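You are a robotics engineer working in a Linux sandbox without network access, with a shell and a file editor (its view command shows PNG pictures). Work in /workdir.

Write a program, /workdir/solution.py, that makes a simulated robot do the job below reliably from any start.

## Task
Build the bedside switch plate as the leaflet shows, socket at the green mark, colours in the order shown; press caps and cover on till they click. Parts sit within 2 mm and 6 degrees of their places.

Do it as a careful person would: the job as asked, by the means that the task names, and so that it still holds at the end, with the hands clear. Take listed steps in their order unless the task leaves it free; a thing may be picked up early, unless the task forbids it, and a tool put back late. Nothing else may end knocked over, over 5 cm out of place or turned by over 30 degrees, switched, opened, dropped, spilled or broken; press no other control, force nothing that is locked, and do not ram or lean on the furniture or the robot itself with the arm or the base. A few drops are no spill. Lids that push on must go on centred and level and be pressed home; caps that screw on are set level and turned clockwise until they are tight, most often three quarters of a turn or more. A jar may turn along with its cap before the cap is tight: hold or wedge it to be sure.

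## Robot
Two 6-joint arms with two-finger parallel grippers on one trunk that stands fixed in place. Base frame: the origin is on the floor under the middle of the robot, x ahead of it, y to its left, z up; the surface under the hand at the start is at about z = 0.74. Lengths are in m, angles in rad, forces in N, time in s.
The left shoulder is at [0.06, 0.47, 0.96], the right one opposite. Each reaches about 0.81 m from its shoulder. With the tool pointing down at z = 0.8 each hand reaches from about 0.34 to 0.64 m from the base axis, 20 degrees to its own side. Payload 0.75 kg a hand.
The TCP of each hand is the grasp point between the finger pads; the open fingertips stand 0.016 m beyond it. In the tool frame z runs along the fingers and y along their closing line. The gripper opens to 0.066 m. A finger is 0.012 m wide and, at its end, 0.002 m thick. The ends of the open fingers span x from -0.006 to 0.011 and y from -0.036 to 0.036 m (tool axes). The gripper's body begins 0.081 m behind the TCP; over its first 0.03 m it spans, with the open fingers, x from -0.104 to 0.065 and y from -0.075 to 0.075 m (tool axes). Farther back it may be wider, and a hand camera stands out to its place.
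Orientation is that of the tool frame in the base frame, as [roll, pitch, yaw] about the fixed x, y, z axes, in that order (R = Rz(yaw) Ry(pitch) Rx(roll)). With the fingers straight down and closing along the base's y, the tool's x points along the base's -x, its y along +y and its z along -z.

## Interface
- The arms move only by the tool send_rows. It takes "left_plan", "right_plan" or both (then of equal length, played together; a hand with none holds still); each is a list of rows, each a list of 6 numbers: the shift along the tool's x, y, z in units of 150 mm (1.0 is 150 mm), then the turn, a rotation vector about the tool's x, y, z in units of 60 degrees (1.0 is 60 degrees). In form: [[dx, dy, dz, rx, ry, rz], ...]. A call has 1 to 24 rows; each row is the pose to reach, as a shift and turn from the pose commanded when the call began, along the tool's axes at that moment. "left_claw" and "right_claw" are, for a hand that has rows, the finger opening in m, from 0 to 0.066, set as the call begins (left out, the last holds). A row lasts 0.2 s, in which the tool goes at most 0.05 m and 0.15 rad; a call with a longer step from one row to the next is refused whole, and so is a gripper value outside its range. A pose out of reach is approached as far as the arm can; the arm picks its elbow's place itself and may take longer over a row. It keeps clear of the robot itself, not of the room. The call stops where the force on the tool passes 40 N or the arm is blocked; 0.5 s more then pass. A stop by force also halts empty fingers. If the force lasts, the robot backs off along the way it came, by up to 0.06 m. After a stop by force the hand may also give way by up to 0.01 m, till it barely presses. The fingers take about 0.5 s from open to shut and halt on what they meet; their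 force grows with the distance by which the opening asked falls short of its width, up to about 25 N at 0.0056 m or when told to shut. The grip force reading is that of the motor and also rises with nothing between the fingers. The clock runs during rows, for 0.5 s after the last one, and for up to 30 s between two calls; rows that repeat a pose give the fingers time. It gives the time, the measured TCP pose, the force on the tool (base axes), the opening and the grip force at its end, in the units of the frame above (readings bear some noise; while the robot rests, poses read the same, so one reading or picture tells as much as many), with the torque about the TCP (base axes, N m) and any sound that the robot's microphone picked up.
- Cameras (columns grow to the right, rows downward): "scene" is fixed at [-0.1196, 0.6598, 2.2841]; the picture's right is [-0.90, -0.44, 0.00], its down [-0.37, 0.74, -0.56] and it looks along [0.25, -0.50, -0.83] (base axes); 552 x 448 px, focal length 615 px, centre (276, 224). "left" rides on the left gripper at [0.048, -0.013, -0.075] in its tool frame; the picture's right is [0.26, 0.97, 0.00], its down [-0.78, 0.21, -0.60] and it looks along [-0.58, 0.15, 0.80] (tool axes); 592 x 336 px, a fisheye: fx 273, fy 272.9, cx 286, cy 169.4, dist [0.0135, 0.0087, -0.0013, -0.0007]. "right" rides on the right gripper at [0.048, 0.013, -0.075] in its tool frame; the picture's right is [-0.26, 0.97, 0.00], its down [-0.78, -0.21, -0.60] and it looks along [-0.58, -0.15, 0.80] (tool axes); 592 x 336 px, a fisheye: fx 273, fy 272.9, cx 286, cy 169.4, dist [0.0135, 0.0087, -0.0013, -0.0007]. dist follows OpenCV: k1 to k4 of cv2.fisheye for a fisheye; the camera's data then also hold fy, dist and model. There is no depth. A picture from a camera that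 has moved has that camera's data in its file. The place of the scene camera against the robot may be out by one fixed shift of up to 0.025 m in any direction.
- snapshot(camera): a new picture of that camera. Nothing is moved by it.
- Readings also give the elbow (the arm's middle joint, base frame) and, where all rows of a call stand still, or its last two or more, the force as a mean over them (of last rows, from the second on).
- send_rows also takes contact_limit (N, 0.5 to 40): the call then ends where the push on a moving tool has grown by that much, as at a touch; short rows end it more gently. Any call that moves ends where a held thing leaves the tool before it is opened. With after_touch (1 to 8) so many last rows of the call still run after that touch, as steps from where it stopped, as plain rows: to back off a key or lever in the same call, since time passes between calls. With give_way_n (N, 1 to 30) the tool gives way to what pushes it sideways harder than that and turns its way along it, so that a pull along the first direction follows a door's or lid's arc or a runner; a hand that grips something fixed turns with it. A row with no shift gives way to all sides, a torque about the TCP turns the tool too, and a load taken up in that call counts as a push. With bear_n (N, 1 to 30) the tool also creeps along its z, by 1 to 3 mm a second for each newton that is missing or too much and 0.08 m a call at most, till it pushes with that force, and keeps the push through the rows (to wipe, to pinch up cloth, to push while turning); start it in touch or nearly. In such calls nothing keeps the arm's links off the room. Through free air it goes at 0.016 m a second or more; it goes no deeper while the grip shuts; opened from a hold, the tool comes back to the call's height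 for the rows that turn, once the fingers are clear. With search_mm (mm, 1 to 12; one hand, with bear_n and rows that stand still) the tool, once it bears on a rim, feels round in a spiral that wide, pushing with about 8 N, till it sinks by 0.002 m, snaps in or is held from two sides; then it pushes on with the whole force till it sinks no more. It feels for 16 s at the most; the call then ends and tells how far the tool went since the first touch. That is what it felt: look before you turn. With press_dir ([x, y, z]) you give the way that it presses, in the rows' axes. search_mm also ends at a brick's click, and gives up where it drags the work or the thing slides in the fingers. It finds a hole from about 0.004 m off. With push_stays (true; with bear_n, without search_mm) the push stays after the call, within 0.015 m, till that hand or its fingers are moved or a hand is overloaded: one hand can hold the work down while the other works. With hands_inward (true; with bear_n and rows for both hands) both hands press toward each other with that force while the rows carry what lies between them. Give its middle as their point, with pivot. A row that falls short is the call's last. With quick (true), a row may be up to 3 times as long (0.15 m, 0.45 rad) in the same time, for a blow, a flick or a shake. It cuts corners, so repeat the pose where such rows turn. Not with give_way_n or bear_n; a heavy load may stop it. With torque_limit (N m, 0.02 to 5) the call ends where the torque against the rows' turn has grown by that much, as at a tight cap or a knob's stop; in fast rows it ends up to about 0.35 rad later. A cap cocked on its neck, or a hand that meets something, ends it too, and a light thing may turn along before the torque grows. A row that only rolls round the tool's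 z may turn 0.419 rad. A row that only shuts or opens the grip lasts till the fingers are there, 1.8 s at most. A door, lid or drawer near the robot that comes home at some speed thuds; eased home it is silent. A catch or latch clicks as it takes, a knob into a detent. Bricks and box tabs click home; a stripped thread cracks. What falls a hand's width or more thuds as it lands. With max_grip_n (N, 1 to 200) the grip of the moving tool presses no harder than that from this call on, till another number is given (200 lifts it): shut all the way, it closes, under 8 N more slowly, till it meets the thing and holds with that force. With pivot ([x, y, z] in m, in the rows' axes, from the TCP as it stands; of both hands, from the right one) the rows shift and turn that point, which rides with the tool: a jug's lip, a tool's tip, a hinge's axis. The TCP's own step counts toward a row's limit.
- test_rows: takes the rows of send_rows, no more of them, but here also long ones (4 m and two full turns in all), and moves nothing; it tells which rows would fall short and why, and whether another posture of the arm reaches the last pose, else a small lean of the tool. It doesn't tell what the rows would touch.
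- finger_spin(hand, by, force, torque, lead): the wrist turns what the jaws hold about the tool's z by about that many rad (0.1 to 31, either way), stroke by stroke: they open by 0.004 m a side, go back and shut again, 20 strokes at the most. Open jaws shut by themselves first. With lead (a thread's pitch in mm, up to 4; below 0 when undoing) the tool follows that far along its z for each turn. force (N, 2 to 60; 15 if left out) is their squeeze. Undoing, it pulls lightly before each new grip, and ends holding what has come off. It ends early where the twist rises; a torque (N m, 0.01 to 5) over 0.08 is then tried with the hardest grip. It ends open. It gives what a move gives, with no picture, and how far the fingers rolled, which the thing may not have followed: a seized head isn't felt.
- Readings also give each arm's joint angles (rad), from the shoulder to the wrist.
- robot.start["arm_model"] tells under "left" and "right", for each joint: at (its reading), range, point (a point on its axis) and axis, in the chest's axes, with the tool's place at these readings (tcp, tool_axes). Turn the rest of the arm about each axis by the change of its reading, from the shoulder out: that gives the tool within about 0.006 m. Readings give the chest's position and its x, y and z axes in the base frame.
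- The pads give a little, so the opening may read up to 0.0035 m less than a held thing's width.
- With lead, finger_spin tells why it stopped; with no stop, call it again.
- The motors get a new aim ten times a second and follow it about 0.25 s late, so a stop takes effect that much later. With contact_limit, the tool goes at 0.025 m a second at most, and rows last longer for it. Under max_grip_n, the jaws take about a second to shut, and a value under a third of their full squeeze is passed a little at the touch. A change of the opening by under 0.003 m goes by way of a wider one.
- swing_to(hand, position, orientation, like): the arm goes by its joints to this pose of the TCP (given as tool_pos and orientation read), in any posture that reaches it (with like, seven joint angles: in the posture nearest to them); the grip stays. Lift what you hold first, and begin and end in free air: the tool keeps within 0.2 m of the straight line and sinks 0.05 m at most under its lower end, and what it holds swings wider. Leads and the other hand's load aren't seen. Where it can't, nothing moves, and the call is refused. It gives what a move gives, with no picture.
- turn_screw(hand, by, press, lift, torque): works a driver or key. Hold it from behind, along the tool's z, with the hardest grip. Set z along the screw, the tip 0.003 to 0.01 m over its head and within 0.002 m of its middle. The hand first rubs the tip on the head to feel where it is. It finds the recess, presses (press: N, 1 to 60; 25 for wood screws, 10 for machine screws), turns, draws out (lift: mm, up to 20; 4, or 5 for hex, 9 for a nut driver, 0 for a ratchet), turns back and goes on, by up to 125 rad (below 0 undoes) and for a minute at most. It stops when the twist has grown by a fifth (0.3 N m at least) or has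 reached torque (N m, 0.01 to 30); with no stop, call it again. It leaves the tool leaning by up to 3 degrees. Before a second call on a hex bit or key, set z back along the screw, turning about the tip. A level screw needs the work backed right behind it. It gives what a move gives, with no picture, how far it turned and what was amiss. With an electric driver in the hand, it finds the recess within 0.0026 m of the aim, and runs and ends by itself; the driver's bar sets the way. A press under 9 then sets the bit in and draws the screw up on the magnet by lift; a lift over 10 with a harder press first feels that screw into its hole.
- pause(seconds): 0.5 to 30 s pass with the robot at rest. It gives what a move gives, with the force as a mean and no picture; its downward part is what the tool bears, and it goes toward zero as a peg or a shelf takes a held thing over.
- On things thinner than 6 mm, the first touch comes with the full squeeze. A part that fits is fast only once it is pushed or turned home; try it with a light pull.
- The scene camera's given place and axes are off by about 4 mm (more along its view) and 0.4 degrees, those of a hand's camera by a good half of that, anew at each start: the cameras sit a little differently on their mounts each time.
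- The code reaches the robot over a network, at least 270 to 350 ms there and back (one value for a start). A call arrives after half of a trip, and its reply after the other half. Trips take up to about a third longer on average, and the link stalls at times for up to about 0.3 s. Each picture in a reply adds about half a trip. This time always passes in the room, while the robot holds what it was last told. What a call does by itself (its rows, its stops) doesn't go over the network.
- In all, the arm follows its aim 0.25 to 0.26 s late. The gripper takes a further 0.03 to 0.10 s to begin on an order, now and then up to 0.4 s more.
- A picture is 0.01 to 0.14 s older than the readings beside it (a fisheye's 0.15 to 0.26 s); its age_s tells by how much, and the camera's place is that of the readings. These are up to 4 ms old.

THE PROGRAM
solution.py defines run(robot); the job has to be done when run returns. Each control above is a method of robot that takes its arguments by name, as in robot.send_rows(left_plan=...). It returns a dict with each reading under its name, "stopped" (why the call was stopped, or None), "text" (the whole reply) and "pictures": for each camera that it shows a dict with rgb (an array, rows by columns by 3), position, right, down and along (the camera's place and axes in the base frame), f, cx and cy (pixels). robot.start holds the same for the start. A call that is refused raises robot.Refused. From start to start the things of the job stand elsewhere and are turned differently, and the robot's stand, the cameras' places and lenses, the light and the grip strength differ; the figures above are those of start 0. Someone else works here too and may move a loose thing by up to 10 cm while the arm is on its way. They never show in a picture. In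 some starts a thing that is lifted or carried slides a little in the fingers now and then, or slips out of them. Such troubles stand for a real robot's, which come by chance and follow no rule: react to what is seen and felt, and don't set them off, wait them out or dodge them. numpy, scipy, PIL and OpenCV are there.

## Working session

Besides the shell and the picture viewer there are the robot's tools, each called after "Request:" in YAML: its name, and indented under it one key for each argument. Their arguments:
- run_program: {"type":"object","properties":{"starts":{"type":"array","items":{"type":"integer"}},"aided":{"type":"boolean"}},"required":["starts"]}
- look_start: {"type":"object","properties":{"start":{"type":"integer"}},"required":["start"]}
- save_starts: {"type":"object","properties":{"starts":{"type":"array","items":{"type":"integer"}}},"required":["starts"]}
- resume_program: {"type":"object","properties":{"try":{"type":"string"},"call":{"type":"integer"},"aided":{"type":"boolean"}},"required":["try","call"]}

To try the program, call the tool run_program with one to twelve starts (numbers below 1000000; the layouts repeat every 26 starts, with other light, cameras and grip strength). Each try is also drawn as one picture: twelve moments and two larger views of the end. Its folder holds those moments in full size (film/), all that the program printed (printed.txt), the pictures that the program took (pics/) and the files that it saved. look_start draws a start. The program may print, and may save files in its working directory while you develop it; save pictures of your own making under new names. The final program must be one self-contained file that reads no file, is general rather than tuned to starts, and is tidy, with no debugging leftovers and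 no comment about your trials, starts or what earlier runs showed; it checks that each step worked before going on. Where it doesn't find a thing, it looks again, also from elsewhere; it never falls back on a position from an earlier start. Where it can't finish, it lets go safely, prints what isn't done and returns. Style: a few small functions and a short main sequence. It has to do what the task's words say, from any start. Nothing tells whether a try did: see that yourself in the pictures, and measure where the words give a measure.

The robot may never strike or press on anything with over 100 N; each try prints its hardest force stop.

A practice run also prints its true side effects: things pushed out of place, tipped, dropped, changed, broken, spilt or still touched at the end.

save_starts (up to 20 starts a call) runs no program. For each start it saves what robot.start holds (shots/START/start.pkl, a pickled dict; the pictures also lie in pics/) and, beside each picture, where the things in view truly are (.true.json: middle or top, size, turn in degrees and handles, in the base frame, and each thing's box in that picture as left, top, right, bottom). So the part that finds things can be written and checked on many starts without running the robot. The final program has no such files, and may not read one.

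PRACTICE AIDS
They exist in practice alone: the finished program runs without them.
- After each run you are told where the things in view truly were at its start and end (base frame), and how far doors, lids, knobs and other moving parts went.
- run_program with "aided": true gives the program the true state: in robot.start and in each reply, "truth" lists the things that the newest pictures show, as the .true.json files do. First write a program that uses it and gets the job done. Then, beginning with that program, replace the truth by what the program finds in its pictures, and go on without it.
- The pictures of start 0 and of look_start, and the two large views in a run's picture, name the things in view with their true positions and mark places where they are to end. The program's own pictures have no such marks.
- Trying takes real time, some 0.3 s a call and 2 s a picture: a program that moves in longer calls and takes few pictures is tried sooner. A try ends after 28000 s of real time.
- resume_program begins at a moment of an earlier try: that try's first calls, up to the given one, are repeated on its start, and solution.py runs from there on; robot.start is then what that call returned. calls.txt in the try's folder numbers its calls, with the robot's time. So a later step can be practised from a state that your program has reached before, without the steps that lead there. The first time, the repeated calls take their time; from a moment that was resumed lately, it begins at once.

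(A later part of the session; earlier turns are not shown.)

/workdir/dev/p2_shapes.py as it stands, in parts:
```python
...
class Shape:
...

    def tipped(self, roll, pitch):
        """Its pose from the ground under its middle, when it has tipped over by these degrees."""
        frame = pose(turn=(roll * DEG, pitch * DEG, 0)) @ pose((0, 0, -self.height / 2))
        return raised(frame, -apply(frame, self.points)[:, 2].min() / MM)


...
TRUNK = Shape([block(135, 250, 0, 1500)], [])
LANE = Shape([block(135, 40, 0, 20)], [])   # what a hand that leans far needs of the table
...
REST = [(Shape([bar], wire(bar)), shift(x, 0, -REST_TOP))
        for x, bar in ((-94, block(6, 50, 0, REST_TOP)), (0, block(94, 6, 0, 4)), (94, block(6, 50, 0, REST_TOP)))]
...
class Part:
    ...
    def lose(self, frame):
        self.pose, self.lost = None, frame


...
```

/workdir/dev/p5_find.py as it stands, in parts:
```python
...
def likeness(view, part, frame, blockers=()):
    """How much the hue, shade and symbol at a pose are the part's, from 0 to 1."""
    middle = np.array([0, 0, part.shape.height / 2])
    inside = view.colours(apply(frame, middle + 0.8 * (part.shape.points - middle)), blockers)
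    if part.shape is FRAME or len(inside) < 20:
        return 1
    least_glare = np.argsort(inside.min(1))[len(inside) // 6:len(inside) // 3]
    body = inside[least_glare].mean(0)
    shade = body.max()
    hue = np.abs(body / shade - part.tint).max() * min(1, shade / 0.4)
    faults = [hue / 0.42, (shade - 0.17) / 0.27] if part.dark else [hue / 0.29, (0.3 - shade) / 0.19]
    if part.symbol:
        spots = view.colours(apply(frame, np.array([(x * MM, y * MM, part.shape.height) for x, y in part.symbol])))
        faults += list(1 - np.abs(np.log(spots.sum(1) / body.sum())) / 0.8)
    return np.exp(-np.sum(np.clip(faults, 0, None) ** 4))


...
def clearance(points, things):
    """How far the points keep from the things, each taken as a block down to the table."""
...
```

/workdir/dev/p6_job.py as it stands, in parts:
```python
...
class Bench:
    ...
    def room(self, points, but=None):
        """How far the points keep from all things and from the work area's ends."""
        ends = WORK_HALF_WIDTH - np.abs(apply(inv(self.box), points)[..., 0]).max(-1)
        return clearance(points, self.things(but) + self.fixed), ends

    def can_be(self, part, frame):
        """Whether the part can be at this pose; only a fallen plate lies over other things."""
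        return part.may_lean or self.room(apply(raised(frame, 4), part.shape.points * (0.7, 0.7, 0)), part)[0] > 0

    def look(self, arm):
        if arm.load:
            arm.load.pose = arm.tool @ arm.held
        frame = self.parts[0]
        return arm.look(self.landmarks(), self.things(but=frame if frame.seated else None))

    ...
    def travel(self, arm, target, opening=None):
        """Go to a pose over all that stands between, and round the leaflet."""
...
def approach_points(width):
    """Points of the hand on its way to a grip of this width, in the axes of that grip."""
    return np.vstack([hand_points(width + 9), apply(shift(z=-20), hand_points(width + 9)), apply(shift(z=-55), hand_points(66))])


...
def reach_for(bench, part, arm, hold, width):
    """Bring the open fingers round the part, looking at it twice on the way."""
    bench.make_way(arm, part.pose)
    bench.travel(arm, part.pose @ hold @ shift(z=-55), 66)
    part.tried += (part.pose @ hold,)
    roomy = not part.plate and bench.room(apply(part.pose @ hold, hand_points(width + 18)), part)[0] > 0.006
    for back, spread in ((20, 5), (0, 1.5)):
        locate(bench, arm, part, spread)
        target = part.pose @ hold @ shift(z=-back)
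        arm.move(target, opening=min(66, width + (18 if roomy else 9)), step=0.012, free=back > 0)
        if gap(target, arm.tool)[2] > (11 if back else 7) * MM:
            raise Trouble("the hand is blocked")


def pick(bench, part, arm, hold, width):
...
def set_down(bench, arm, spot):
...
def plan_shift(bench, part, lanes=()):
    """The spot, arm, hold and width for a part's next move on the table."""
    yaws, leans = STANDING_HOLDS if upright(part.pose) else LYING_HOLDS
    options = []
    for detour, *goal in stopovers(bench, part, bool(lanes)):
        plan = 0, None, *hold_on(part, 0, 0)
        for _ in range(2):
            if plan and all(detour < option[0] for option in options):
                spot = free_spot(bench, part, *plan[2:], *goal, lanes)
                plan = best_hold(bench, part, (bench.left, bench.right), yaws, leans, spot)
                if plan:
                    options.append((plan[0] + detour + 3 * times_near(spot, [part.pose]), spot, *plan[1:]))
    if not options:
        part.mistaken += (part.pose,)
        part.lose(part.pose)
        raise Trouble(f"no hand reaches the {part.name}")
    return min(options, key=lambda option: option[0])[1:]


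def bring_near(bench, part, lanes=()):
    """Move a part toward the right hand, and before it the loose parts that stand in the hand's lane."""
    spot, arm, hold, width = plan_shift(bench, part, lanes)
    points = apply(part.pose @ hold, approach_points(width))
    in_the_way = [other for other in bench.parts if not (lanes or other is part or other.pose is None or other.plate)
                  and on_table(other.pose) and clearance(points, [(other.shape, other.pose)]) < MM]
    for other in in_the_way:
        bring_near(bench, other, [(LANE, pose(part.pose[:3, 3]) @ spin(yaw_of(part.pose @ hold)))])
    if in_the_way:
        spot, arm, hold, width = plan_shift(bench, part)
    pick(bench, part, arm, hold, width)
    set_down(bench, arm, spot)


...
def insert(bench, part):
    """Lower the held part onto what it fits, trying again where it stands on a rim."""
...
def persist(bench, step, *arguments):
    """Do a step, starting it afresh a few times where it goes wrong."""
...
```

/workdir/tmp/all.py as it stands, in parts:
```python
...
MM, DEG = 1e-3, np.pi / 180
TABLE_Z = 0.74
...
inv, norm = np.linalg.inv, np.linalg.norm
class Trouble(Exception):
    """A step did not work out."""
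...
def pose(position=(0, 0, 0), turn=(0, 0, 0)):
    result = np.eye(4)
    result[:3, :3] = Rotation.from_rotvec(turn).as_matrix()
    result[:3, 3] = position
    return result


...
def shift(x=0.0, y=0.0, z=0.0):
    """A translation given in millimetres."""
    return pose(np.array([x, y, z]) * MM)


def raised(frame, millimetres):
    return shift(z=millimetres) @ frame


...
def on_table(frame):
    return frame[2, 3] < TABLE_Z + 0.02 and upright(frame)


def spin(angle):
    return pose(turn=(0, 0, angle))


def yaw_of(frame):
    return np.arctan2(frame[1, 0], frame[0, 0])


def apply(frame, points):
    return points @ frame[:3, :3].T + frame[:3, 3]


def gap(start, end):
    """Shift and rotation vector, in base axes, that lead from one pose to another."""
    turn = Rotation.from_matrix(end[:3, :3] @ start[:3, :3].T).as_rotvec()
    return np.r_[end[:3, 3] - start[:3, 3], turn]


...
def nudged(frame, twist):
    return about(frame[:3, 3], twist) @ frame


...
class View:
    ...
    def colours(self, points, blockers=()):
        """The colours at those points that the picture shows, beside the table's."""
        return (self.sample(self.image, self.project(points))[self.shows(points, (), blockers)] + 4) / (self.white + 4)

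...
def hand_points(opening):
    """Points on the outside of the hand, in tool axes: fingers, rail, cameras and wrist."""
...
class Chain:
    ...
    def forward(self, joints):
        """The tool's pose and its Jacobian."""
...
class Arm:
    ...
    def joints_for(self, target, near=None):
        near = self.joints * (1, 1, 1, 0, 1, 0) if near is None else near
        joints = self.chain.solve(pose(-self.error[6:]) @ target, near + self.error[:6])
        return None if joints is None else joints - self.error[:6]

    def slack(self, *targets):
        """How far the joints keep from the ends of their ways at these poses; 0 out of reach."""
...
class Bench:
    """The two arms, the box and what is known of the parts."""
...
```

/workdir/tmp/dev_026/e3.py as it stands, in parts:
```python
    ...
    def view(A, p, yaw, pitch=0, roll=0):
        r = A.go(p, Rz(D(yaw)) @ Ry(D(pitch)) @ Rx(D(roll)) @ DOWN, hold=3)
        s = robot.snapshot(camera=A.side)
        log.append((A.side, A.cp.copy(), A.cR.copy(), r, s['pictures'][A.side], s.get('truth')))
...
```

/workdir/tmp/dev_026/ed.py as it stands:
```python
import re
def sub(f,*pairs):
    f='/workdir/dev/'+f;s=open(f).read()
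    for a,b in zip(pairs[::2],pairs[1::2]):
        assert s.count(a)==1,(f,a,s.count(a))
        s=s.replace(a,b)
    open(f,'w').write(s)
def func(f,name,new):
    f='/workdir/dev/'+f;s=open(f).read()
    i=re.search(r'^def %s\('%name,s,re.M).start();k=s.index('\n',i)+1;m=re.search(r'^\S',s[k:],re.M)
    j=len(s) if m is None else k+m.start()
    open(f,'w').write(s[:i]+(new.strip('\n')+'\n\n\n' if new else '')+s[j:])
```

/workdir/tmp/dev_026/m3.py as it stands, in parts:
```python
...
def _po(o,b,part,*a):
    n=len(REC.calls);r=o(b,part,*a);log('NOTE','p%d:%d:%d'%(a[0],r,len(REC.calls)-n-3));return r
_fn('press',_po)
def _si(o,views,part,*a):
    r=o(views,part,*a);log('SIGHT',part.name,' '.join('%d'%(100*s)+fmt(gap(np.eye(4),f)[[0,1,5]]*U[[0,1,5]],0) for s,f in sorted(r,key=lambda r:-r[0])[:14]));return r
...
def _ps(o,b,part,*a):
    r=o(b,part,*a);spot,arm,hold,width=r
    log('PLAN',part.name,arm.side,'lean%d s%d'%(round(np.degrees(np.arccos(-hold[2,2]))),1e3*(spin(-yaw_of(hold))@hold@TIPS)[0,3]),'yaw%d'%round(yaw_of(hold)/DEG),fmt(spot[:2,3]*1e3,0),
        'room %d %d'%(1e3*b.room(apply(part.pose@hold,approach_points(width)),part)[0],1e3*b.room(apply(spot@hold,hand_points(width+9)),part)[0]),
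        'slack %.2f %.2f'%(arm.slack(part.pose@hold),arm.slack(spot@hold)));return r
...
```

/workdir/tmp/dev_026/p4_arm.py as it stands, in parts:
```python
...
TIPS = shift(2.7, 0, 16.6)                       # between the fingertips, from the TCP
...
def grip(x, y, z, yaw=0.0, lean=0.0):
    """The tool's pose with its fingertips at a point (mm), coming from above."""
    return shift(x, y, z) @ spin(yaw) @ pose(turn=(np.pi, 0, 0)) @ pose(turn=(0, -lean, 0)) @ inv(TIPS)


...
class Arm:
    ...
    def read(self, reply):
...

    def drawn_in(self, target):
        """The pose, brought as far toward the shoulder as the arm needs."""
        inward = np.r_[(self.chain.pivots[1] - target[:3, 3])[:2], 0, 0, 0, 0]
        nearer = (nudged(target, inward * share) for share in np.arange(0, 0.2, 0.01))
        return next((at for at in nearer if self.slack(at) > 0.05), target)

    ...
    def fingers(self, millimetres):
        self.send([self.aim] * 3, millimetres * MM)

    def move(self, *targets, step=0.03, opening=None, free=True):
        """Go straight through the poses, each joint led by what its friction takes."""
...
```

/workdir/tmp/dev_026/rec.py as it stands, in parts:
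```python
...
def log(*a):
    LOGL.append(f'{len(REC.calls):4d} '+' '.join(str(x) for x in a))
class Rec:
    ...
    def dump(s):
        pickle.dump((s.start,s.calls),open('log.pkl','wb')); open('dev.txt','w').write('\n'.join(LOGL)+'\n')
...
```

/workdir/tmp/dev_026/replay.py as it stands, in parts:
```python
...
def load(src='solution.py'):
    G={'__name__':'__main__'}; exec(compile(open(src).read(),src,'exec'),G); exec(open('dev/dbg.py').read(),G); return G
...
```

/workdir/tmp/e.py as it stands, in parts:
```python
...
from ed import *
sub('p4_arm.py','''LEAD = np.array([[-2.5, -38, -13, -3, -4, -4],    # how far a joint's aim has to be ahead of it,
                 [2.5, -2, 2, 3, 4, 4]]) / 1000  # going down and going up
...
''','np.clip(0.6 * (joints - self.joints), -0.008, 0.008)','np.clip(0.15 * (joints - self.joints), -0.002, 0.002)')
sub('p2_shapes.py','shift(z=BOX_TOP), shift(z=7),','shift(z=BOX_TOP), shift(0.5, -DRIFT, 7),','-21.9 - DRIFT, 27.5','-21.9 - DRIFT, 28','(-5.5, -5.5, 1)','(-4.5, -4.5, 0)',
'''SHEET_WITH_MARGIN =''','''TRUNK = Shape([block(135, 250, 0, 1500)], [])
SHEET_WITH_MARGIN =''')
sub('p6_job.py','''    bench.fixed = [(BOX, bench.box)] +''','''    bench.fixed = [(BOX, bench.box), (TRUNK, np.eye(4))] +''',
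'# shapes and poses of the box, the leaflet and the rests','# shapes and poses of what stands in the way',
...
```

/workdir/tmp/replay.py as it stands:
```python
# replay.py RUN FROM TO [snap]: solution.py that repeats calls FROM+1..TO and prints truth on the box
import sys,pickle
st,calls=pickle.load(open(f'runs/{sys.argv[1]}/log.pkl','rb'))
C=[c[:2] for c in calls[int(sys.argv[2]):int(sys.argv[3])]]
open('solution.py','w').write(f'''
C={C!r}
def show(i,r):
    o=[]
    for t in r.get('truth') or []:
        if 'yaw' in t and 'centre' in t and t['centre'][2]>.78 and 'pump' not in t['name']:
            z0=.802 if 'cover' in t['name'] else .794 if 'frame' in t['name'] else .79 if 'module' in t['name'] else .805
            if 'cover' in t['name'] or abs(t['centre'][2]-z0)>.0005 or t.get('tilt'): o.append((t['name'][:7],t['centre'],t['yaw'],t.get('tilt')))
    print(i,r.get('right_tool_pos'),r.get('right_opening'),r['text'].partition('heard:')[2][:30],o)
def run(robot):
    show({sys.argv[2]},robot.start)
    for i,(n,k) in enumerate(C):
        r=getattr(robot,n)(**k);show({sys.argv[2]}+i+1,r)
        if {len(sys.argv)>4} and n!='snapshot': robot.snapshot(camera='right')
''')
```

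```bash
cd /workdir && cat > tmp/m2.py <<'E'
import sys,pickle,glob,numpy as np
lay={}
for d in sorted(glob.glob('runs/0[123]*')):
    s=int(d.split('start')[1])%26
    if s in lay: continue
    try: st,calls=pickle.load(open(f'{d}/log.pkl','rb'))
    except Exception: continue
    if not st.get('truth') or st['t']>1: continue
    T={}
    for r in [st]+[c[2] for c in calls[:58]]:
        for t in r.get('truth') or []:
            if 'centre' in t: T[(t['name'],round(t['centre'][0],2),round(t['centre'][1],2))]=t
    lay[s]=list(T.values())
pickle.dump(lay,open('tmp/lay.pkl','wb'))
rng=np.random.default_rng(0);M=[];C=[]
for s,T in sorted(lay.items()):
    m=[t for t in T if 'module' in t['name']];c=[t for t in T if any(k in t['name'] for k in('rocker','lens','face'))]
    f=lambda p:min(np.linalg.norm(p-(.06,.47)),np.linalg.norm(p-(.06,-.47)))
    print(s,len(m),sorted(round(1e3*f(np.array(t['centre'][:2]))) for t in m)[-4:],len(c),sorted(round(1e3*f(np.array(t['centre'][:2]))) for t in c)[-2:])
    for L,O in((m,M),(c,C)):
      for t in L:
        for _ in range(200):
            a=rng.uniform(0,6.283);O.append(f(np.array(t['centre'][:2])+rng.uniform(.06,.1)*np.array([np.cos(a),np.sin(a)])))
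for O in M,C: print([(x,round(100*np.mean(np.array(O)>x/1e3),1)) for x in range(700,800,10)])
E
timeout 550 python3 tmp/m2.py | head -40
```

```text
0 7 [562, 589, 648, 696] 7 [430, 483]
1 9 [562, 584, 646, 717] 7 [462, 492]
2 9 [574, 582, 610, 632] 7 [472, 536]
3 7 [609, 640, 674, 729] 7 [491, 512]
4 7 [590, 609, 650, 714] 7 [445, 468]
5 7 [551, 583, 588, 651] 7 [545, 584]
6 7 [578, 582, 647, 652] 7 [447, 578]
7 7 [576, 641, 650, 659] 7 [512, 550]
8 7 [584, 594, 654, 656] 7 [517, 552]
9 7 [592, 659, 671, 729] 7 [455, 486]
10 7 [572, 600, 607, 696] 7 [456, 546]
11 7 [594, 631, 673, 679] 7 [476, 521]
12 7 [583, 614, 625, 693] 7 [561, 607]
13 7 [554, 604, 605, 657] 7 [445, 458]
14 7 [594, 611, 691, 702] 7 [457, 549]
15 7 [567, 589, 649, 664] 7 [488, 552]
16 7 [581, 592, 615, 663] 7 [450, 453]
17 7 [558, 558, 636, 646] 7 [480, 487]
18 7 [567, 581, 618, 660] 7 [466, 507]
19 7 [606, 607, 661, 676] 7 [477, 500]
20 7 [583, 600, 657, 657] 7 [476, 482]
21 7 [567, 587, 610, 718] 7 [466, 496]
22 7 [527, 580, 592, 669] 7 [581, 583]
23 7 [592, 621, 623, 651] 7 [509, 559]
24 7 [580, 605, 652, 690] 7 [452, 489]
25 7 [557, 601, 613, 684] 7 [487, 583]
[(700, np.float64(6.2)), (710, np.float64(4.8)), (720, np.float64(3.7)), (730, np.float64(2.7)), (740, np.float64(1.8)), (750, np.float64(1.3)), (760, np.float64(0.9)), (770, np.float64(0.5)), (780, np.float64(0.3)), (790, np.float64(0.2))]
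[(700, np.float64(0.0)), (710, np.float64(0.0)), (720, np.float64(0.0)), (730, np.float64(0.0)), (740, np.float64(0.0)), (750, np.float64(0.0)), (760, np.float64(0.0)), (770, np.float64(0.0)), (780, np.float64(0.0)), (790, np.float64(0.0))]
```

```bash
cd /workdir && cat dev/mkres.py; cat dev/_r.py | cut -c1-200 | head -20; cat dev/rec.py | head -70; sed -n 165,195p runs/030_start216/calls.txt | cut -c1-150; ls -d runs/*start165 runs/*start14
```

```text
# mkres.py RUN CALL BODY.py -> solution.py that restores the bench at that (snapshot) call and runs body(bench)
import sys,pickle,base64,os,numpy as np
from scipy.spatial.transform import Rotation
run,call,body=sys.argv[1],int(sys.argv[2]),sys.argv[3]
D=pickle.load(open(f'runs/{run}/data.pkl','rb'));st,calls=pickle.load(open(f'runs/{run}/log.pkl','rb'))
D=[d for d in D if d.get('call',1e9)<=call];S={'parts':D[-1]['parts'],'box':D[-1]['box'],'model':st['arm_model'],'next':[c[:2] for c in calls[call:call+40]]}
S['stand']=[next((d['parts'][i][0] for d in D if d['parts'][i][0] is not None),None) for i in range(16)]
for sd in('left','right'):
    d=[d for d in D if d['side']==sd][-1]
    for n,k,r in calls[:call]:
        if n=='swing_to' and k['hand']==sd: p,R=np.array(k['position']),Rotation.from_euler('xyz',k['orientation'])
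        if sd+'_plan' in k: w=np.array(k[sd+'_plan'][-1]);p,R=p+R.apply(w[:3]*.15),R*Rotation.from_rotvec(w[3:]*np.pi/3)
    S[sd]=(d['error'],np.linalg.inv(d['tool'])@d['camera'],p,R.as_rotvec())
S['load']=(D[-1]['part'],np.linalg.inv(D[-1]['tool'])@D[-1]['result'][0]) if D[-1]['kind']=='track' else None
open('dev/_r.py','w').write(open('dev/m3.py').read()+f'''
import base64
S=pickle.loads(base64.b64decode({base64.b64encode(pickle.dumps(S))!r}))
def run(robot):
    robot.start=dict(robot.start,arm_model=S['model'],**{{k:v for k,v in robot.pause(seconds=.5).items() if k!='pictures'}})
    b=Bench(robot);b.box=S['box'];b.fixed=[(BOX,b.box)];b.busy=b.right
    for p,(a,s),st in zip(b.parts,S['parts'],S['stand']): p.pose,p.seated,p.stand=a,s,st
    for arm in(b.left,b.right):
        arm.error,mount,p,r=S[arm.side];arm.aim=pose(p,r);arm.spread=np.diag(np.repeat([.002,.003,.001],3))**2
    arm=b.right;arm.look();arm.mounts=[gap(arm.mount if not arm.mounts else nudged(arm.mount,-arm.mounts[0]),mount)]*12
    if S['load']: arm.load,arm.held=b.parts[S['load'][0]],S['load'][1]
    arm.clicks=sum(p.clicks and p.seated for p in b.parts)
    body(b)
def peek(names=('cover plate',),cam='right'):
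    r=REC.snapshot(camera=cam);DATA.append(dict(kind='extra'))
    log('PEEK',[(t['name'][:5],t['centre'],t.get('yaw'),t.get('tilt'),t.get('foot_top_z')) for t in r.get('truth') or [] if t['name'] in names])
'''+open(body).read())
os.system('dev/build.sh _r')

def _rec(o,b):
    if b.busy.load:
        for c in (b.busy.side,'scene'):
            REC.snapshot(camera=c);DATA.append(dict(kind='extra'))
    log('NOTE recover');return o(b)
_fn('recover',_rec)
def _po(o,b,part,*a):
    n=len(REC.calls);c=b.right.clicked;o(b,part,*a);log('NOTE','p%d%d%d'%(c,b.right.clicked,(len(REC.calls)-n)//3))
_fn('press_on',_po)
def _si(o,views,part,*a):
    r=o(views,part,*a);log('SIGHT',part.name,' '.join('%d'%(100*s)+fmt(gap(np.eye(4),f)[[0,1,5]]*U[[0,1,5]],0) for s,f in sorted(r,key=lambda r:-r[0])[:14]));return r
_fn('sightings',_si)
def _fs(o,views,box):
    r=o(views,box);log('SHEET',r and fmt(np.r_[(inv(box)@r[0][1])[:2,3]*1e3,yaw_of(inv(box)@r[0][1])/DEG],0));return r
_fn('find_sheet',_fs)
def _run(o,robot):
    o(robot);REC.snapshot(camera='scene') if type(REC.robot).__name__!='Offline' else 0
_fn('run',_run)


# ---- dev only: recorder
import pickle, traceback, time, os
U=np.r_[[1e3]*3,[57.3]*3]
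def fmt(v,n=1): return '['+' '.join(f'{a:.{n}f}' for a in np.ravel(v))+']'
LOGL=[]
def log(*a):
    LOGL.append(f'{len(REC.calls):4d} '+' '.join(str(x) for x in a))
class Rec:
    def __init__(s,robot):
        s.robot=robot; s.start=robot.start; s.Refused=robot.Refused; s.calls=[]
    def __getattr__(s,name):
        def call(**kw):
            r=getattr(s.robot,name)(**kw)
            d=dict(r); d['pictures']={c:{k:v for k,v in p.items() if k!='rgb'} for c,p in (r.get('pictures') or {}).items()}
            s.calls.append((name,kw,d))
            ex=[l for l in r['text'].split('\n') if l.strip() and not l.startswith(('left_','right_','chest','t:','stops so far','left joints allow','right joints allow'))]
            if name!='snapshot' and ex: log('TEXT',ex)
            return r
        return call
    def dump(s):
        pickle.dump((s.start,s.calls),open('log.pkl','wb')); open('dev.txt','w').write('\n'.join(LOGL)+'\n')
def recorded(main):
    def run(robot):
        global REC
        REC=Rec(robot)
        try: main(REC)
        except Exception as e: log(traceback.format_exc()); print('EXC',repr(e)[:150])
        if type(robot).__name__!='Offline': REC.dump()
    return run
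def _wrap(cls,name,fn):
    orig=getattr(cls,name)
    setattr(cls,name,lambda s,*a,**k: fn(orig,s,*a,**k))
def _cal(o,s,view,lm,*a,**k):
    t=s.tool; m=o(s,view,lm,*a,**k); log('cal',s.side,'%.2f'%m,fmt(gap(t,s.tool)*U),fmt(s.error*1e3,0)); return m
_wrap(Arm,'calibrate',_cal)
def _move(o,s,*t,**k):
    r=o(s,*t,**k); log('move',s.side[0],fmt(t[-1][:3,3]*1e3),'miss',fmt(gap(t[-1],s.tool)*U),'F',fmt(s.reply[s.side+'_contact_force'],0),'o%.1f'%(s.opening*1e3)); return r
_wrap(Arm,'move',_move)
VIEWS=[]
def _look(o,s,*a,**k):
    off=type(REC.robot).__name__=='Offline'
    if off: s.read(REC.robot.sync())
    v=o(s,*a,**k); v.n=REC.robot.i if off else len(REC.calls); v.side=s.side
    if off: VIEWS.append(v); del VIEWS[:-40]
    return v
_wrap(Arm,'look',_look)
def _align(o,s,things,centre,cov,blockers=(),*a,**k):
    r=o(s,things,centre,cov,blockers,*a,**k); M=about(centre,r[0])
    s.__dict__.setdefault('fits',[]).append(([(sh,M@f) for sh,f in things],list(blockers),s.camera,r[1],r[0])); del s.fits[:-3]; return r
_wrap(View,'align',_align)
165 365.3 s send_rows
166 367.0 s send_rows
167 369.6 s send_rows
168 371.7 s send_rows
169 384.9 s send_rows
170 390.2 s send_rows
171 390.6 s snapshot
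172 392.6 s send_rows
173 394.6 s send_rows
174 395.8 s swing_to
175 401.2 s send_rows
176 401.5 s snapshot
177 403.9 s send_rows
178 404.3 s snapshot
179 406.8 s send_rows
180 407.0 s snapshot
181 409.7 s send_rows
182 410.0 s snapshot
183 412.4 s send_rows
184 412.7 s snapshot
185 415.1 s send_rows
186 415.5 s snapshot
187 417.7 s send_rows
188 418.0 s snapshot
189 420.4 s send_rows
190 420.7 s snapshot
191 452.3 s send_rows
192 453.6 s send_rows
193 454.7 s swing_to
194 458.2 s send_rows
195 458.5 s snapshot
runs/009_start14
runs/012_start14
runs/026_start165
```

```bash
cd /workdir && mkdir -p tmp/dev_030 && cp dev/p*.py tmp/dev_030/ && python3 - <<'E'
import sys;sys.path.insert(0,'dev')
from ed import *
sub('p6_job.py','''    if not options:
        part.mistaken += (part.pose,)
        part.lose(part.pose)
        raise Trouble(f"no hand reaches the {part.name}")
    return min(options, key=lambda option: option[0])[1:]
''','''    return min(options, key=lambda option: option[0], default=())[1:]
''','''    """The spot, arm, hold and width for a part's next move on the table."""''','''    """The spot, arm, hold and width for a part's next move on the table; nothing if no hold reaches it."""''',
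'''self.room(apply(raised(frame, 4), part.shape.points * (0.7, 0.7, 0)), part)[0] > 0''','''self.room(apply(raised(frame, 3), part.shape.core(0.7)), part)[0] > 0''')
func('p6_job.py','bring_near','''def clear_lane(bench, part, hold, width):
    """Move aside the loose parts that stand in the hand's way to a hold; tells whether there were any."""
    points = apply(part.pose @ hold, approach_points(width))
    in_the_way = [other for other in bench.parts if not (other is part or other.pose is None or other.plate)
                  and on_table(other.pose) and clearance(points, [(other.shape, other.pose)]) < MM]
    for other in in_the_way:
        bring_near(bench, other, [(LANE, pose(part.pose[:3, 3]) @ spin(yaw_of(part.pose @ hold)))])
    return bool(in_the_way)


def tug(bench, part):
    """Drag a part that no hold reaches toward the nearer arm, by as much of it as the fingertips get."""
    arm = min((bench.left, bench.right), key=lambda arm: norm(arm.inward(part.pose)))
    foot = pose((*part.pose[:2, 3], TABLE_Z)) @ spin(np.angle(arm.inward(part.pose) @ (1, 1j, 0)))
    tool = arm.drawn_in(foot @ grip(-6, 0, 19, 0, 56 * DEG))
    points = apply(tool, approach_points(57))
    if norm(gap(foot, tool @ TIPS)[:2]) < 0.02 and clearance(points, bench.fixed) > 0:
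        clear_lane(bench, part, inv(part.pose) @ tool, 57)
        reach_for(bench, part, arm, inv(part.pose) @ tool, 57)
        arm.fingers(0)
        arm.move(pose(0.08 * arm.inward(foot)) @ arm.tool, step=0.008, free=False)
        arm.fingers(66)


def bring_near(bench, part, lanes=()):
    """Move a part toward the right hand, or off the given lanes."""
    plan = plan_shift(bench, part, lanes)
    if plan and not lanes and clear_lane(bench, part, *plan[2:]):
        plan = plan_shift(bench, part)
    if not plan:
        part.mistaken += (part.pose,)
        tug(bench, part)
        part.lose(part.pose)
        raise Trouble(f"no hand reaches the {part.name}")
    spot, arm, hold, width = plan
    pick(bench, part, arm, hold, width)
    set_down(bench, arm, spot)
''')
sub('p2_shapes.py','''    def tipped(self''','''    def core(self, share):
        """Its points, shrunk toward its middle."""
        return share * self.points + (0, 0, (1 - share) * self.height / 2)

    def tipped(self''')
sub('p5_find.py','''    middle = np.array([0, 0, part.shape.height / 2])
    inside = view.colours(apply(frame, middle + 0.8 * (part.shape.points - middle)), blockers)''','''    inside = view.colours(apply(frame, part.shape.core(0.8)), blockers)''')
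sub('p4_arm.py','''    def drawn_in(self, target):
        """The pose, brought as far toward the shoulder as the arm needs."""
        inward = np.r_[(self.chain.pivots[1] - target[:3, 3])[:2], 0, 0, 0, 0]
        nearer = (nudged(target, inward * share) for share in np.arange(0, 0.2, 0.01))
''','''    def inward(self, place):
        """The level way from a pose to the shoulder."""
        return (self.chain.pivots[1] - place[:3, 3]) * (1, 1, 0)

    def drawn_in(self, target):
        """The pose, brought as far toward the shoulder as the arm needs."""
        nearer = (pose(self.inward(target) * share ** 2) @ target for share in np.arange(0, 0.45, 0.015))
''')
sub('p6_job.py','''        target = part.pose @ hold @ shift(z=-back)
''','''        target = arm.drawn_in(part.pose @ hold @ shift(z=-back))
''')
s=open('dev/m3.py').read().replace("r=o(b,part,*a);spot,arm,hold,width=r","r=o(b,part,*a)\n    if not r: return r\n    spot,arm,hold,width=r");open('dev/m3.py','w').write(s)
E
cat > tmp/body1.py <<'E'
def body(b):
    b.busy=b.left;b.fixed+=[(TRUNK,np.eye(4))]+[(bar,p.stand@u) for p in (b.parts[0],b.parts[-1]) for bar,u in REST]
    for _ in range(2): b.left.look()
    p=next(p for p in b.parts if not p.seated)
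    p.pose=p.stand=pose((XX/1e3,YY/1e3,TABLE_Z))@spin(AA*DEG)
    persist(b,fetch,p)
E
sed 's/XX/677/;s/YY/110/;s/AA/-69/' tmp/body1.py > tmp/body.py; python3 dev/mkres.py 030_start216 190 tmp/body.py; grep -E 'PLAN|PICK|TROUBLE|SIGHT switch|NOTE rec' runs/026_start165/dev.txt | cut -c1-200 | head -24
```

```text
1501 solution.py
  38 SIGHT switch module 54[625 148 -102] 48[426 174 -121] 45[426 174 -121] 44[418 3 -84] 42[304 153 -72] 39[419 82 -65] 27[412 79 -63] 26[410 3 -86]
  59 PICK grid frame right [299 -22 751 -0 -0 -82] z [0.000 -0.002 -1.000] 46.199999999999996
  85 PLAN socket module left lean55 s14 yaw-90 [481 92] room 4 11 slack 0.16 1.16
  85 PICK socket module left [624 -4 740 0 0 -116] z [0.740 -0.352 -0.573] 44.0
 100 PLAN socket module left lean15 s-1 yaw-90 [354 -37] room 28 31 slack 0.77 0.50
 100 PICK socket module left [481 92 740 -0 -0 -90] z [0.259 0.002 -0.966] 44.0
 114 PICK socket module right [354 -37 740 -0 -0 -90] z [-0.000 -0.000 -1.000] 44.1
 137 PLAN switch module left lean30 s-3 yaw-90 [354 -53] room 63 26 slack 0.55 0.58
 137 PICK switch module left [625 148 740 0 0 -102] z [0.489 -0.105 -0.866] 21.800000000000004
 140 TROUBLE it is not where it was seen
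 140 NOTE recover
 143 PLAN switch module left lean40 s-4 yaw-90 [370 -53] room 59 22 slack 0.33 0.61
 143 PICK switch module left [659 147 741 0 -0 -93] z [0.643 -0.034 -0.765] 21.800000000000004
 147 TROUBLE it is not where it was seen
 147 NOTE recover
 150 SIGHT switch module 
 170 SIGHT switch module 56[714 141 -102] 46[425 175 -121] 46[425 175 -121] 44[418 3 -86] 43[302 154 -74] 43[714 143 -94] 38[419 82 -66] 20[408 77 -64]
 170 PLAN switch module left lean55 s14 yaw-90 [481 92] room 63 14 slack 0.14 1.15
 170 PICK switch module left [714 141 740 0 0 -102] z [0.802 -0.167 -0.573] 21.800000000000004
 172 TROUBLE it is not where it was seen
 172 NOTE recover
 175 TROUBLE no hand reaches the switch module
 175 NOTE recover
 178 SIGHT switch module 
```

Request:
resume_program:
  try: "030_start216"
  call: 190
  aided: true

```text
start 216: the program ran to its end; ended at 915 s after 175 calls; force stops 0; side effects: none; picture: runs/031_start216/film.png
truly, at the start (base frame, m): grid frame middle [0.282, -0.054, 0.754], turned -91.0 degrees; wide socket module middle [0.496, 0.081, 0.757], turned -93.0 degrees; pilot lamp module middle [0.519, 0.001, 0.757], turned -87.0 degrees; switch module middle [0.44, -0.014, 0.757], turned -114.0 degrees; switch module middle [0.431, 0.057, 0.757], turned -101.0 degrees; switch module middle [0.433, 0.114, 0.757], turned -96.0 degrees; switch module middle [0.352, 0.138, 0.757], turned -62.0 degrees; switch module middle [0.611, 0.118, 0.757], turned -71.0 degrees; socket face middle [0.611, -0.435, 0.746], turned -75.0 degrees; orange lens middle [0.525, -0.498, 0.746], turned -82.0 degrees; red rocker middle [0.386, -0.547, 0.746], turned -103.0 degrees; black rocker middle [0.51, -0.438, 0.746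], turned -64.0 degrees; white rocker middle [0.44, -0.482, 0.746], turned -108.0 degrees; blue rocker middle [0.569, -0.56, 0.746], turned -121.0 degrees; black rocker middle [0.503, -0.369, 0.746], turned -74.0 degrees; cover plate middle [0.319, -0.314, 0.757], turned -94.0 degrees
truly, at the end (base frame, m): grid frame middle [0.485, -0.19, 0.794], turned -90.0 degrees; wide socket module middle [0.484, -0.123, 0.79], turned -90.0 degrees; pilot lamp module middle [0.519, 0.001, 0.757], turned -87.0 degrees; switch module middle [0.44, -0.014, 0.757], turned -114.0 degrees; switch module middle [0.431, 0.057, 0.757], turned -101.0 degrees; switch module middle [0.433, 0.114, 0.757], turned -96.0 degrees; switch module middle [0.352, 0.138, 0.757], turned -62.0 degrees; switch module middle [0.701, 0.092, 0.757], turned -72.0 degrees; socket face middle [0.611, -0.435, 0.746], turned -75.0 degrees; orange lens middle [0.525, -0.498, 0.746], turned -82.0 degrees; red rocker middle [0.386, -0.547, 0.746], turned -103.0 degrees; black rocker middle [0.51, -0.438, 0.746], turned -64.0 degrees; white rocker middle [0.44, -0.482, 0.746], turned -108.0 degrees; blue rocker middle [0.569, -0.56, 0.746], turned -121.0 degrees; black rocker middle [0.503, -0.369, 0.746], turned -74.0 degrees; cover plate middle [0.319, -0.314, 0.757], turned -94.0 degrees
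EXC Trouble('no hand reaches the switch module')
```

```bash
cd /workdir && grep -vE ' cal ' runs/031_start216/dev.txt | cut -c1-200 | head -24; cat > tmp/m3.py <<'E'
import sys,time;sys.path.insert(0,'dev')
from data import *
d='runs/030_start216'
D=pickle.load(open(d+'/data.pkl','rb'));r=[r for r in D if r.get('call',1e9)<=190][-1]
st,calls=pickle.load(open(d+'/log.pkl','rb'))
b=Bench(NS(start=st,Refused=Exception));b.box=r['box']
a=b.left;a.error=r['error'];a.joints=np.array([0.838,0.035,1.976,0,1.1,0.843]);print(a.error*1e3,a.chain.pivots,a.chain.limits)
P=pose((.677,.110,TABLE_Z))
foot=P@spin(np.angle(a.inward(P)@(1,1j,0)));print(norm(a.inward(P)))
for z,l in((19,56),(22,60),(25,62)):
    t=a.drawn_in(foot@grip(-6,0,z,0,l*DEG));print(z,l,gap(foot,t@TIPS)[:3]*1e3,a.slack(t),a.joints_for(t),(apply(t,hand_points(66))[:,2].min()-.74)*1e3)
E
export SRC=tmp/all.py OMP_NUM_THREADS=1; python3 tmp/m3.py
```

```text
   4 TROUBLE no hand reaches the switch module
   4 NOTE recover
   6 move l [509.4 130.4 928.8] miss [-0.4 -0.3 -0.2 0.1 0.0 -0.1] F [-1 3 -3] o65.9
   7 SIGHT switch module 
   7 SURVEY 0s switch m[405 120 -95]; switch m[417 -7 -113]; switch m[406 63 -99]; switch m[324 141 -59]; lamp mod[497 11 -85]; socket f[608 -423 -73]; red rock[385 -546 -100]; black ro[496 -362 -72];
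   8 move l [280.1 119.7 921.6] miss [0.9 -0.9 -0.6 -0.2 -0.2 0.2] F [10 -14 -1] o65.9
  10 move l [283.8 29.8 921.6] miss [-0.2 0.4 -0.1 0.2 0.2 -0.1] F [-9 18 -3] o65.9
  12 move l [363.8 33.2 921.6] miss [-1.2 2.1 -0.8 0.2 0.4 -0.1] F [-14 20 -4] o65.9
  14 move l [360.0 123.1 921.6] miss [-0.5 1.0 1.6 -0.0 -0.1 0.2] F [12 -14 0] o65.9
  16 move l [439.9 126.4 921.6] miss [0.2 -0.3 -1.4 0.2 0.2 -0.0] F [-17 16 -4] o65.9
  18 move l [440.8 36.4 921.8] miss [-1.5 0.5 -2.1 0.2 0.1 0.2] F [-18 24 -5] o65.9
  20 move l [510.0 39.3 920.7] miss [-1.9 0.7 -5.2 0.6 0.8 0.1] F [-3 4 2] o65.9
  22 move l [510.5 129.4 921.7] miss [-1.5 -0.6 2.4 0.1 0.1 -0.0] F [22 -18 3] o65.9
  23 SIGHT switch module 47[677 109 -69] 39[323 141 -59] 39[403 123 -94] 37[323 141 -59] 35[417 -7 -112] 34[405 65 -98] 33[405 64 -99] 25[398 121 -93] 22[674 109 0] 19[395 66 -98]
  23 SURVEY 84s switch m[677 109 -69]; switch m[405 120 -95]; switch m[417 -7 -113]; switch m[406 63 -99]; switch m[324 141 -59]; lamp mod[497 11 -85]; socket f[608 -423 -73]; red rock[385 -546 -100];
  23 TROUBLE no hand reaches the switch module
  23 NOTE recover
  25 move l [509.4 129.8 930.6] miss [0.5 -0.5 0.1 -0.2 -0.1 -0.1] F [12 -9 2] o65.9
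  26 SIGHT switch module 
  26 SURVEY 0s switch m[405 120 -95]; switch m[417 -7 -113]; switch m[406 63 -99]; switch m[324 141 -59]; lamp mod[497 11 -85]; socket f[608 -423 -73]; red rock[385 -546 -100]; black ro[496 -362 -72];
  27 move l [280.1 119.7 921.6] miss [2.7 -1.9 0.6 -0.3 0.1 0.2] F [10 -13 -1] o65.9
  29 move l [283.8 29.8 921.6] miss [-0.4 -2.2 -0.2 0.2 -0.1 -0.1] F [-8 17 -2] o65.9
  31 move l [363.8 33.2 921.6] miss [0.6 0.9 0.2 0.1 0.2 0.0] F [-15 18 -4] o65.9
  33 move l [360.0 123.1 921.6] miss [0.7 0.0 -0.8 0.1 0.0 -0.2] F [14 -15 -0] o65.9
[-42.02  10.   -12.76  26.12   9.84 -29.7  -43.05  -7.84   9.84] [[ 0.06  0.47  0.91]
 [ 0.06  0.47  0.96]
 [ 0.2   0.25  1.12]
 [ 0.3   0.08  1.15]
 [ 0.36 -0.    1.17]
 [ 0.35 -0.    1.07]] [[-3.05  3.05]
 [-1.82  1.22]
 [ 0.03  3.11]
 [-3.05  3.05]
 [-1.83  2.2 ]
 [-3.05  3.05]]
0.7142587836351751
19 56 [-80.81  47.16  19.  ] 0.06288046789047225 [ 0.51  0.91  1.49  2.91  0.23 -2.94] 11.303521442621701
22 60 [-55.43  32.35  22.  ] 0.09242318290847013 [ 0.51  0.99  1.36  2.92  0.25 -2.95] 7.346617344229478
25 62 [-39.32  22.95  25.  ] 0.06787304077974216 [ 0.51  1.03  1.27  2.91  0.23 -2.94] 6.892829799859834
```

```bash
cd /workdir && cat >> tmp/m3.py <<'E'
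from scipy.optimize import brentq
S=a.chain.pivots[1]+a.error[6:];print('dist',norm((P[:3,3]-S)[:2]))
for el in(.43,.38,.35):
  for w in(.35,.24,.15,.05):
    f=lambda s:pose(a.error[6:])@a.chain.forward(np.array([.5,s,el,0,w,0])+a.error[:6])[0]
    s=brentq(lambda s:(f(s)@TIPS)[2,3]-.759,0,1.5);t=f(s)
    print(el,w,'sh %.2f reach %.1f lean %.1f low %.1f'%(s,1e3*norm(((t@TIPS)[:3,3]-S)[:2]),np.arccos(-t[2,2])/DEG,(apply(t,hand_points(66))[:,2].min()-.74)*1e3))
E
export SRC=tmp/all.py OMP_NUM_THREADS=1; python3 tmp/m3.py | tail -13; grep -h "out of reach" runs/*/dev.txt | cut -c1-220 | head -8;  grep -E 'PLAN|PICK|TROUBLE|SIGHT switch|NOTE rec|locate' runs/026_start165/dev.txt | cut -c1-200 | sed -n 25,45p
```

```text
25 62 [-39.32  22.95  25.  ] 0.06787304077974216 [ 0.51  1.03  1.27  2.91  0.23 -2.94] 6.892829799859834
dist 0.7480311563247737
0.43 0.35 sh 1.40 reach 771.7 lean 55.0 low 13.1
0.43 0.24 sh 1.42 reach 779.4 lean 59.8 low 4.7
0.43 0.15 sh 1.44 reach 784.3 lean 63.7 low -2.1
0.43 0.05 sh 1.47 reach 788.1 lean 68.0 low -9.4
0.38 0.35 sh 1.43 reach 775.2 lean 56.1 low 11.1
0.38 0.24 sh 1.45 reach 782.4 lean 60.9 low 2.8
0.38 0.15 sh 1.47 reach 786.9 lean 64.8 low -4.0
0.38 0.05 sh 1.50 reach 790.3 lean 69.1 low -11.2
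0.35 0.35 sh 1.44 reach 777.0 lean 56.8 low 9.9
0.35 0.24 sh 1.47 reach 784.0 lean 61.6 low 1.6
0.35 0.15 sh 1.49 reach 788.3 lean 65.5 low -5.1
 787 TEXT ["right hand out of reach, approached as far as the arm can: row 22 (row 22: the arm would meet the robot's body; short by 0.017 m and 0.035 rad)"]
 787 TROUBLE the right arm stopped: out of reach
 791 TEXT ["right hand out of reach, approached as far as the arm can: row 3 (row 3: the arm would meet the robot's body; short by 0.012 m and 0.017 rad)"]
 791 TROUBLE the right arm stopped: out of reach
 102 TEXT ["right hand out of reach, approached as far as the arm can: row 1 (row 1: the arm can't take that pose from this posture; short by 0.0 m and 0.07 rad)"]
 102 TROUBLE the right arm stopped: out of reach
 130 TEXT ["left hand out of reach, approached as far as the arm can: row 2 (row 2: the arm would meet the robot's body; short by 0.004 m and 0.0 rad)"]
 130 TROUBLE the left arm stopped: out of reach
 147 locate 0.29 [0.3 0.5 -1.6 -0.1 0.0 1.1]
 147 NOTE recover
 150 SIGHT switch module 
 170 SIGHT switch module 56[714 141 -102] 46[425 175 -121] 46[425 175 -121] 44[418 3 -86] 43[302 154 -74] 43[714 143 -94] 38[419 82 -66] 20[408 77 -64]
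 170 PLAN switch module left lean55 s14 yaw-90 [481 92] room 63 14 slack 0.14 1.15
 170 PICK switch module left [714 141 740 0 0 -102] z [0.802 -0.167 -0.573] 21.800000000000004
 172 TROUBLE it is not where it was seen
 172 locate 0.61 [4.7 32.9 0.6 -0.1 -0.7 -0.2]
 172 NOTE recover
 175 TROUBLE no hand reaches the switch module
 175 NOTE recover
 178 SIGHT switch module 
 198 SIGHT switch module 54[715 141 -101] 47[425 175 -120] 47[425 175 -121] 44[418 3 -84] 39[303 155 -73] 39[303 155 -73] 37[419 82 -65] 37[717 148 -104] 36[419 82 -65] 23[410 78 -63] 22[422 170 -113]
 198 PLAN switch module left lean55 s14 yaw-90 [481 92] room 63 14 slack 0.12 1.14
 198 PICK switch module left [715 141 740 0 -0 -101] z [0.804 -0.160 -0.573] 21.800000000000004
 200 TROUBLE it is not where it was seen
 200 locate 0.56 [6.4 34.6 0.9 -0.1 -0.3 -0.4]
 200 NOTE recover
 203 TROUBLE no hand reaches the switch module
 203 NOTE recover
 206 SIGHT switch module Traceback (most recent call last):
  File "/workdir/tmp/m3.py", line 17, in <module>
    s=brentq(lambda s:(f(s)@TIPS)[2,3]-.759,0,1.5);t=f(s)
    r = _zeros._brentq(f, a, b, xtol, rtol, maxiter, args, full_output, disp)
ValueError: f(a) and f(b) must have different signs
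```

```bash
cd /workdir && python3 - <<'E'
s=open('tmp/m3.py').read();s=s[:s.index('for el in')]+'''
for sh,z in((1.204,17),(1.214,17),(1.214,23),(1.214,29)):
  for w in(.6,.45,.35,.24,.15,.05,-.1):
    f=lambda el:pose(a.error[6:])@a.chain.forward(np.array([.5,sh,el,0,w,0])+a.error[:6])[0]
    s=brentq(lambda s:(f(s)@TIPS)[2,3]-.74-z/1e3,0,1.8);t=f(s)
    print(sh,z,w,'el %.2f reach %.1f lean %.1f low %.1f'%(s,1e3*norm(((t@TIPS)[:3,3]-S)[:2]),np.arccos(-t[2,2])/DEG,(apply(t,hand_points(66))[:,2].min()-.74)*1e3))
'''
open('tmp/m3.py','w').write(s)
E
export SRC=tmp/all.py OMP_NUM_THREADS=1; python3 tmp/m3.py | tail -29
```

```text
dist 0.7480311563247737
1.204 17 0.6 el 0.67 reach 718.8 lean 37.8 low 14.3
1.204 17 0.45 el 0.72 reach 730.7 lean 43.6 low 14.0
1.204 17 0.35 el 0.76 reach 736.9 lean 47.3 low 13.8
1.204 17 0.24 el 0.80 reach 741.9 lean 51.3 low 13.6
1.204 17 0.15 el 0.83 reach 744.8 lean 54.4 low 12.1
1.204 17 0.05 el 0.87 reach 746.5 lean 57.8 low 6.0
1.204 17 -0.1 el 0.93 reach 746.5 lean 62.8 low -2.6
1.214 17 0.6 el 0.65 reach 721.1 lean 38.2 low 14.2
1.214 17 0.45 el 0.70 reach 733.0 lean 44.0 low 13.9
1.214 17 0.35 el 0.74 reach 739.1 lean 47.7 low 13.8
1.214 17 0.24 el 0.78 reach 744.2 lean 51.6 low 13.6
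1.214 17 0.15 el 0.81 reach 747.0 lean 54.8 low 11.4
1.214 17 0.05 el 0.85 reach 748.8 lean 58.2 low 5.4
1.214 17 -0.1 el 0.92 reach 748.7 lean 63.2 low -3.3
1.214 23 0.6 el 0.64 reach 724.8 lean 39.0 low 20.2
1.214 23 0.45 el 0.69 reach 736.6 lean 44.8 low 19.9
1.214 23 0.35 el 0.73 reach 742.6 lean 48.5 low 19.7
1.214 23 0.24 el 0.77 reach 747.7 lean 52.4 low 19.5
1.214 23 0.15 el 0.80 reach 750.5 lean 55.6 low 16.0
1.214 23 0.05 el 0.84 reach 752.2 lean 59.0 low 10.0
1.214 23 -0.1 el 0.90 reach 752.1 lean 64.0 low 1.4
1.214 29 0.6 el 0.63 reach 728.3 lean 39.9 low 26.1
1.214 29 0.45 el 0.68 reach 740.0 lean 45.6 low 25.8
1.214 29 0.35 el 0.71 reach 746.0 lean 49.2 low 25.7
1.214 29 0.24 el 0.75 reach 751.0 lean 53.2 low 25.5
1.214 29 0.15 el 0.79 reach 753.8 lean 56.3 low 20.7
1.214 29 0.05 el 0.83 reach 755.5 lean 59.8 low 14.7
1.214 29 -0.1 el 0.89 reach 755.5 lean 64.8 low 6.1
```

```bash
cd /workdir && cp tmp/dev_030/p4_arm.py dev/ && python3 - <<'E'
import sys;sys.path.insert(0,'dev')
from ed import *
sub('p6_job.py','''        target = arm.drawn_in(part.pose @ hold @ shift(z=-back))
''','''        target = part.pose @ hold @ shift(z=-back)
''')
sub('p4_arm.py','''    def drawn_in(self, target):
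        """The pose, brought as far toward the shoulder as the arm needs."""
        inward = np.r_[(self.chain.pivots[1] - target[:3, 3])[:2], 0, 0, 0, 0]
        nearer = (nudged(target, inward * share) for share in np.arange(0, 0.2, 0.01))
''','''    def inward(self, place):
        """The level way from a pose to the shoulder."""
        return (self.chain.pivots[1] + self.error[6:] - place[:3, 3]) * (1, 1, 0)

    def drawn_in(self, target):
        """The pose, brought as far toward the shoulder as the arm needs."""
        nearer = (pose(share * self.inward(target)) @ target for share in np.arange(0, 0.2, 0.01))
''')
func('p6_job.py','tug','''def tug(bench, part):
    """Drag a part that no hold reaches toward the nearer arm, by as much of it as the fingertips get."""
    arm = min((bench.left, bench.right), key=lambda arm: norm(arm.inward(part.pose)))
    foot = pose((*part.pose[:2, 3], TABLE_Z)) @ spin(np.angle(arm.inward(part.pose) @ (1, 1j, 0)))
    for short, lean in product(range(-6, 21, 2), range(48, 57, 2)):
        tool = foot @ grip(short, 0, 21, 0, lean * DEG)
        if arm.slack(tool, tool @ shift(z=-55)) > 0.06 and clearance(apply(tool, hand_points(66)), bench.fixed) > 0:
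            clear_lane(bench, part, inv(part.pose) @ tool, 57)
            reach_for(bench, part, arm, inv(part.pose) @ tool, 57)
            arm.fingers(0)
            arm.move(pose(0.05 * foot[:3, 0]) @ arm.tool, step=0.008, free=False)
            return arm.fingers(66)
''')
E
sed -i 's/    persist(b,fetch,p)/    for i in range(3):\n        try: fetch(b,p);break\n        except Trouble: peek(("switch module",),"left");recover(b)/' tmp/body.py tmp/body1.py;  python3 dev/mkres.py 030_start216 190 tmp/body.py
cat >> tmp/m3.py <<'E'
foot=P@spin(np.angle(a.inward(P)@(1,1j,0)))
for sh in range(-2,12,2): print(sh,[ '%.2f/%.2f'%(a.slack(t),a.slack(t@shift(z=-55))) for l in range(46,57,2) for t in [foot@grip(sh,0,21,0,l*DEG)]])
E
export SRC=tmp/all.py OMP_NUM_THREADS=1; python3 tmp/m3.py | tail -7
```

```text
1503 solution.py
-2 ['0.00/0.24', '0.00/0.09', '0.00/-0.05', '0.00/-0.19', '0.00/0.00', '0.00/0.00']
0 ['0.00/0.22', '0.00/0.07', '0.00/-0.07', '0.00/-0.21', '0.00/0.00', '-0.16/0.00']
2 ['0.00/0.20', '0.00/0.06', '0.00/-0.09', '0.00/0.00', '-0.05/0.00', '-0.18/0.00']
4 ['0.00/0.18', '0.00/0.04', '0.00/-0.10', '0.06/0.00', '-0.07/0.00', '-0.20/0.00']
6 ['0.00/0.17', '0.00/0.02', '0.09/-0.12', '0.04/0.00', '-0.10/0.00', '0.00/0.00']
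8 ['0.00/0.15', '0.00/0.01', '0.15/-0.13', '0.02/0.00', '-0.12/0.00', '0.00/0.00']
10 ['0.00/0.14', '0.13/-0.01', '0.13/-0.15', '-0.01/0.00', '-0.14/0.00', '0.00/0.00']
```

```bash
cd /workdir && python3 - <<'E'
import sys;sys.path.insert(0,'dev')
from ed import *
sub('p4_arm.py','''        """The pose, brought as far toward the shoulder as the arm needs."""
        nearer = (pose(share * self.inward(target)) @ target for share in np.arange(0, 0.2, 0.01))
''','''        """The pose, brought as far toward the shoulder and toward the plumb line as the arm needs."""
        nearer = (nudged(target, np.r_[share * self.inward(target), tilt * np.cross((0, 0, 1), target[:3, 2])])
                  for share, tilt in product(np.arange(0, 0.2, 0.01), (0, 0.08, 0.16, 0.3)))
''')
sub('p6_job.py','''    bench.travel(arm, part.pose @ hold @ shift(z=-55), 66)''','''    bench.travel(arm, arm.drawn_in(part.pose @ hold @ shift(z=-55)), 66)''',
'''        target = part.pose @ hold @ shift(z=-back)
''','''        target = arm.drawn_in(part.pose @ hold @ shift(z=-back)) if back else part.pose @ hold
''','arm.slack(tool, tool @ shift(z=-55)) > 0.06','arm.slack(tool) > 0.06')
E
python3 dev/mkres.py 030_start216 190 tmp/body.py
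```

```text
1504 solution.py
```

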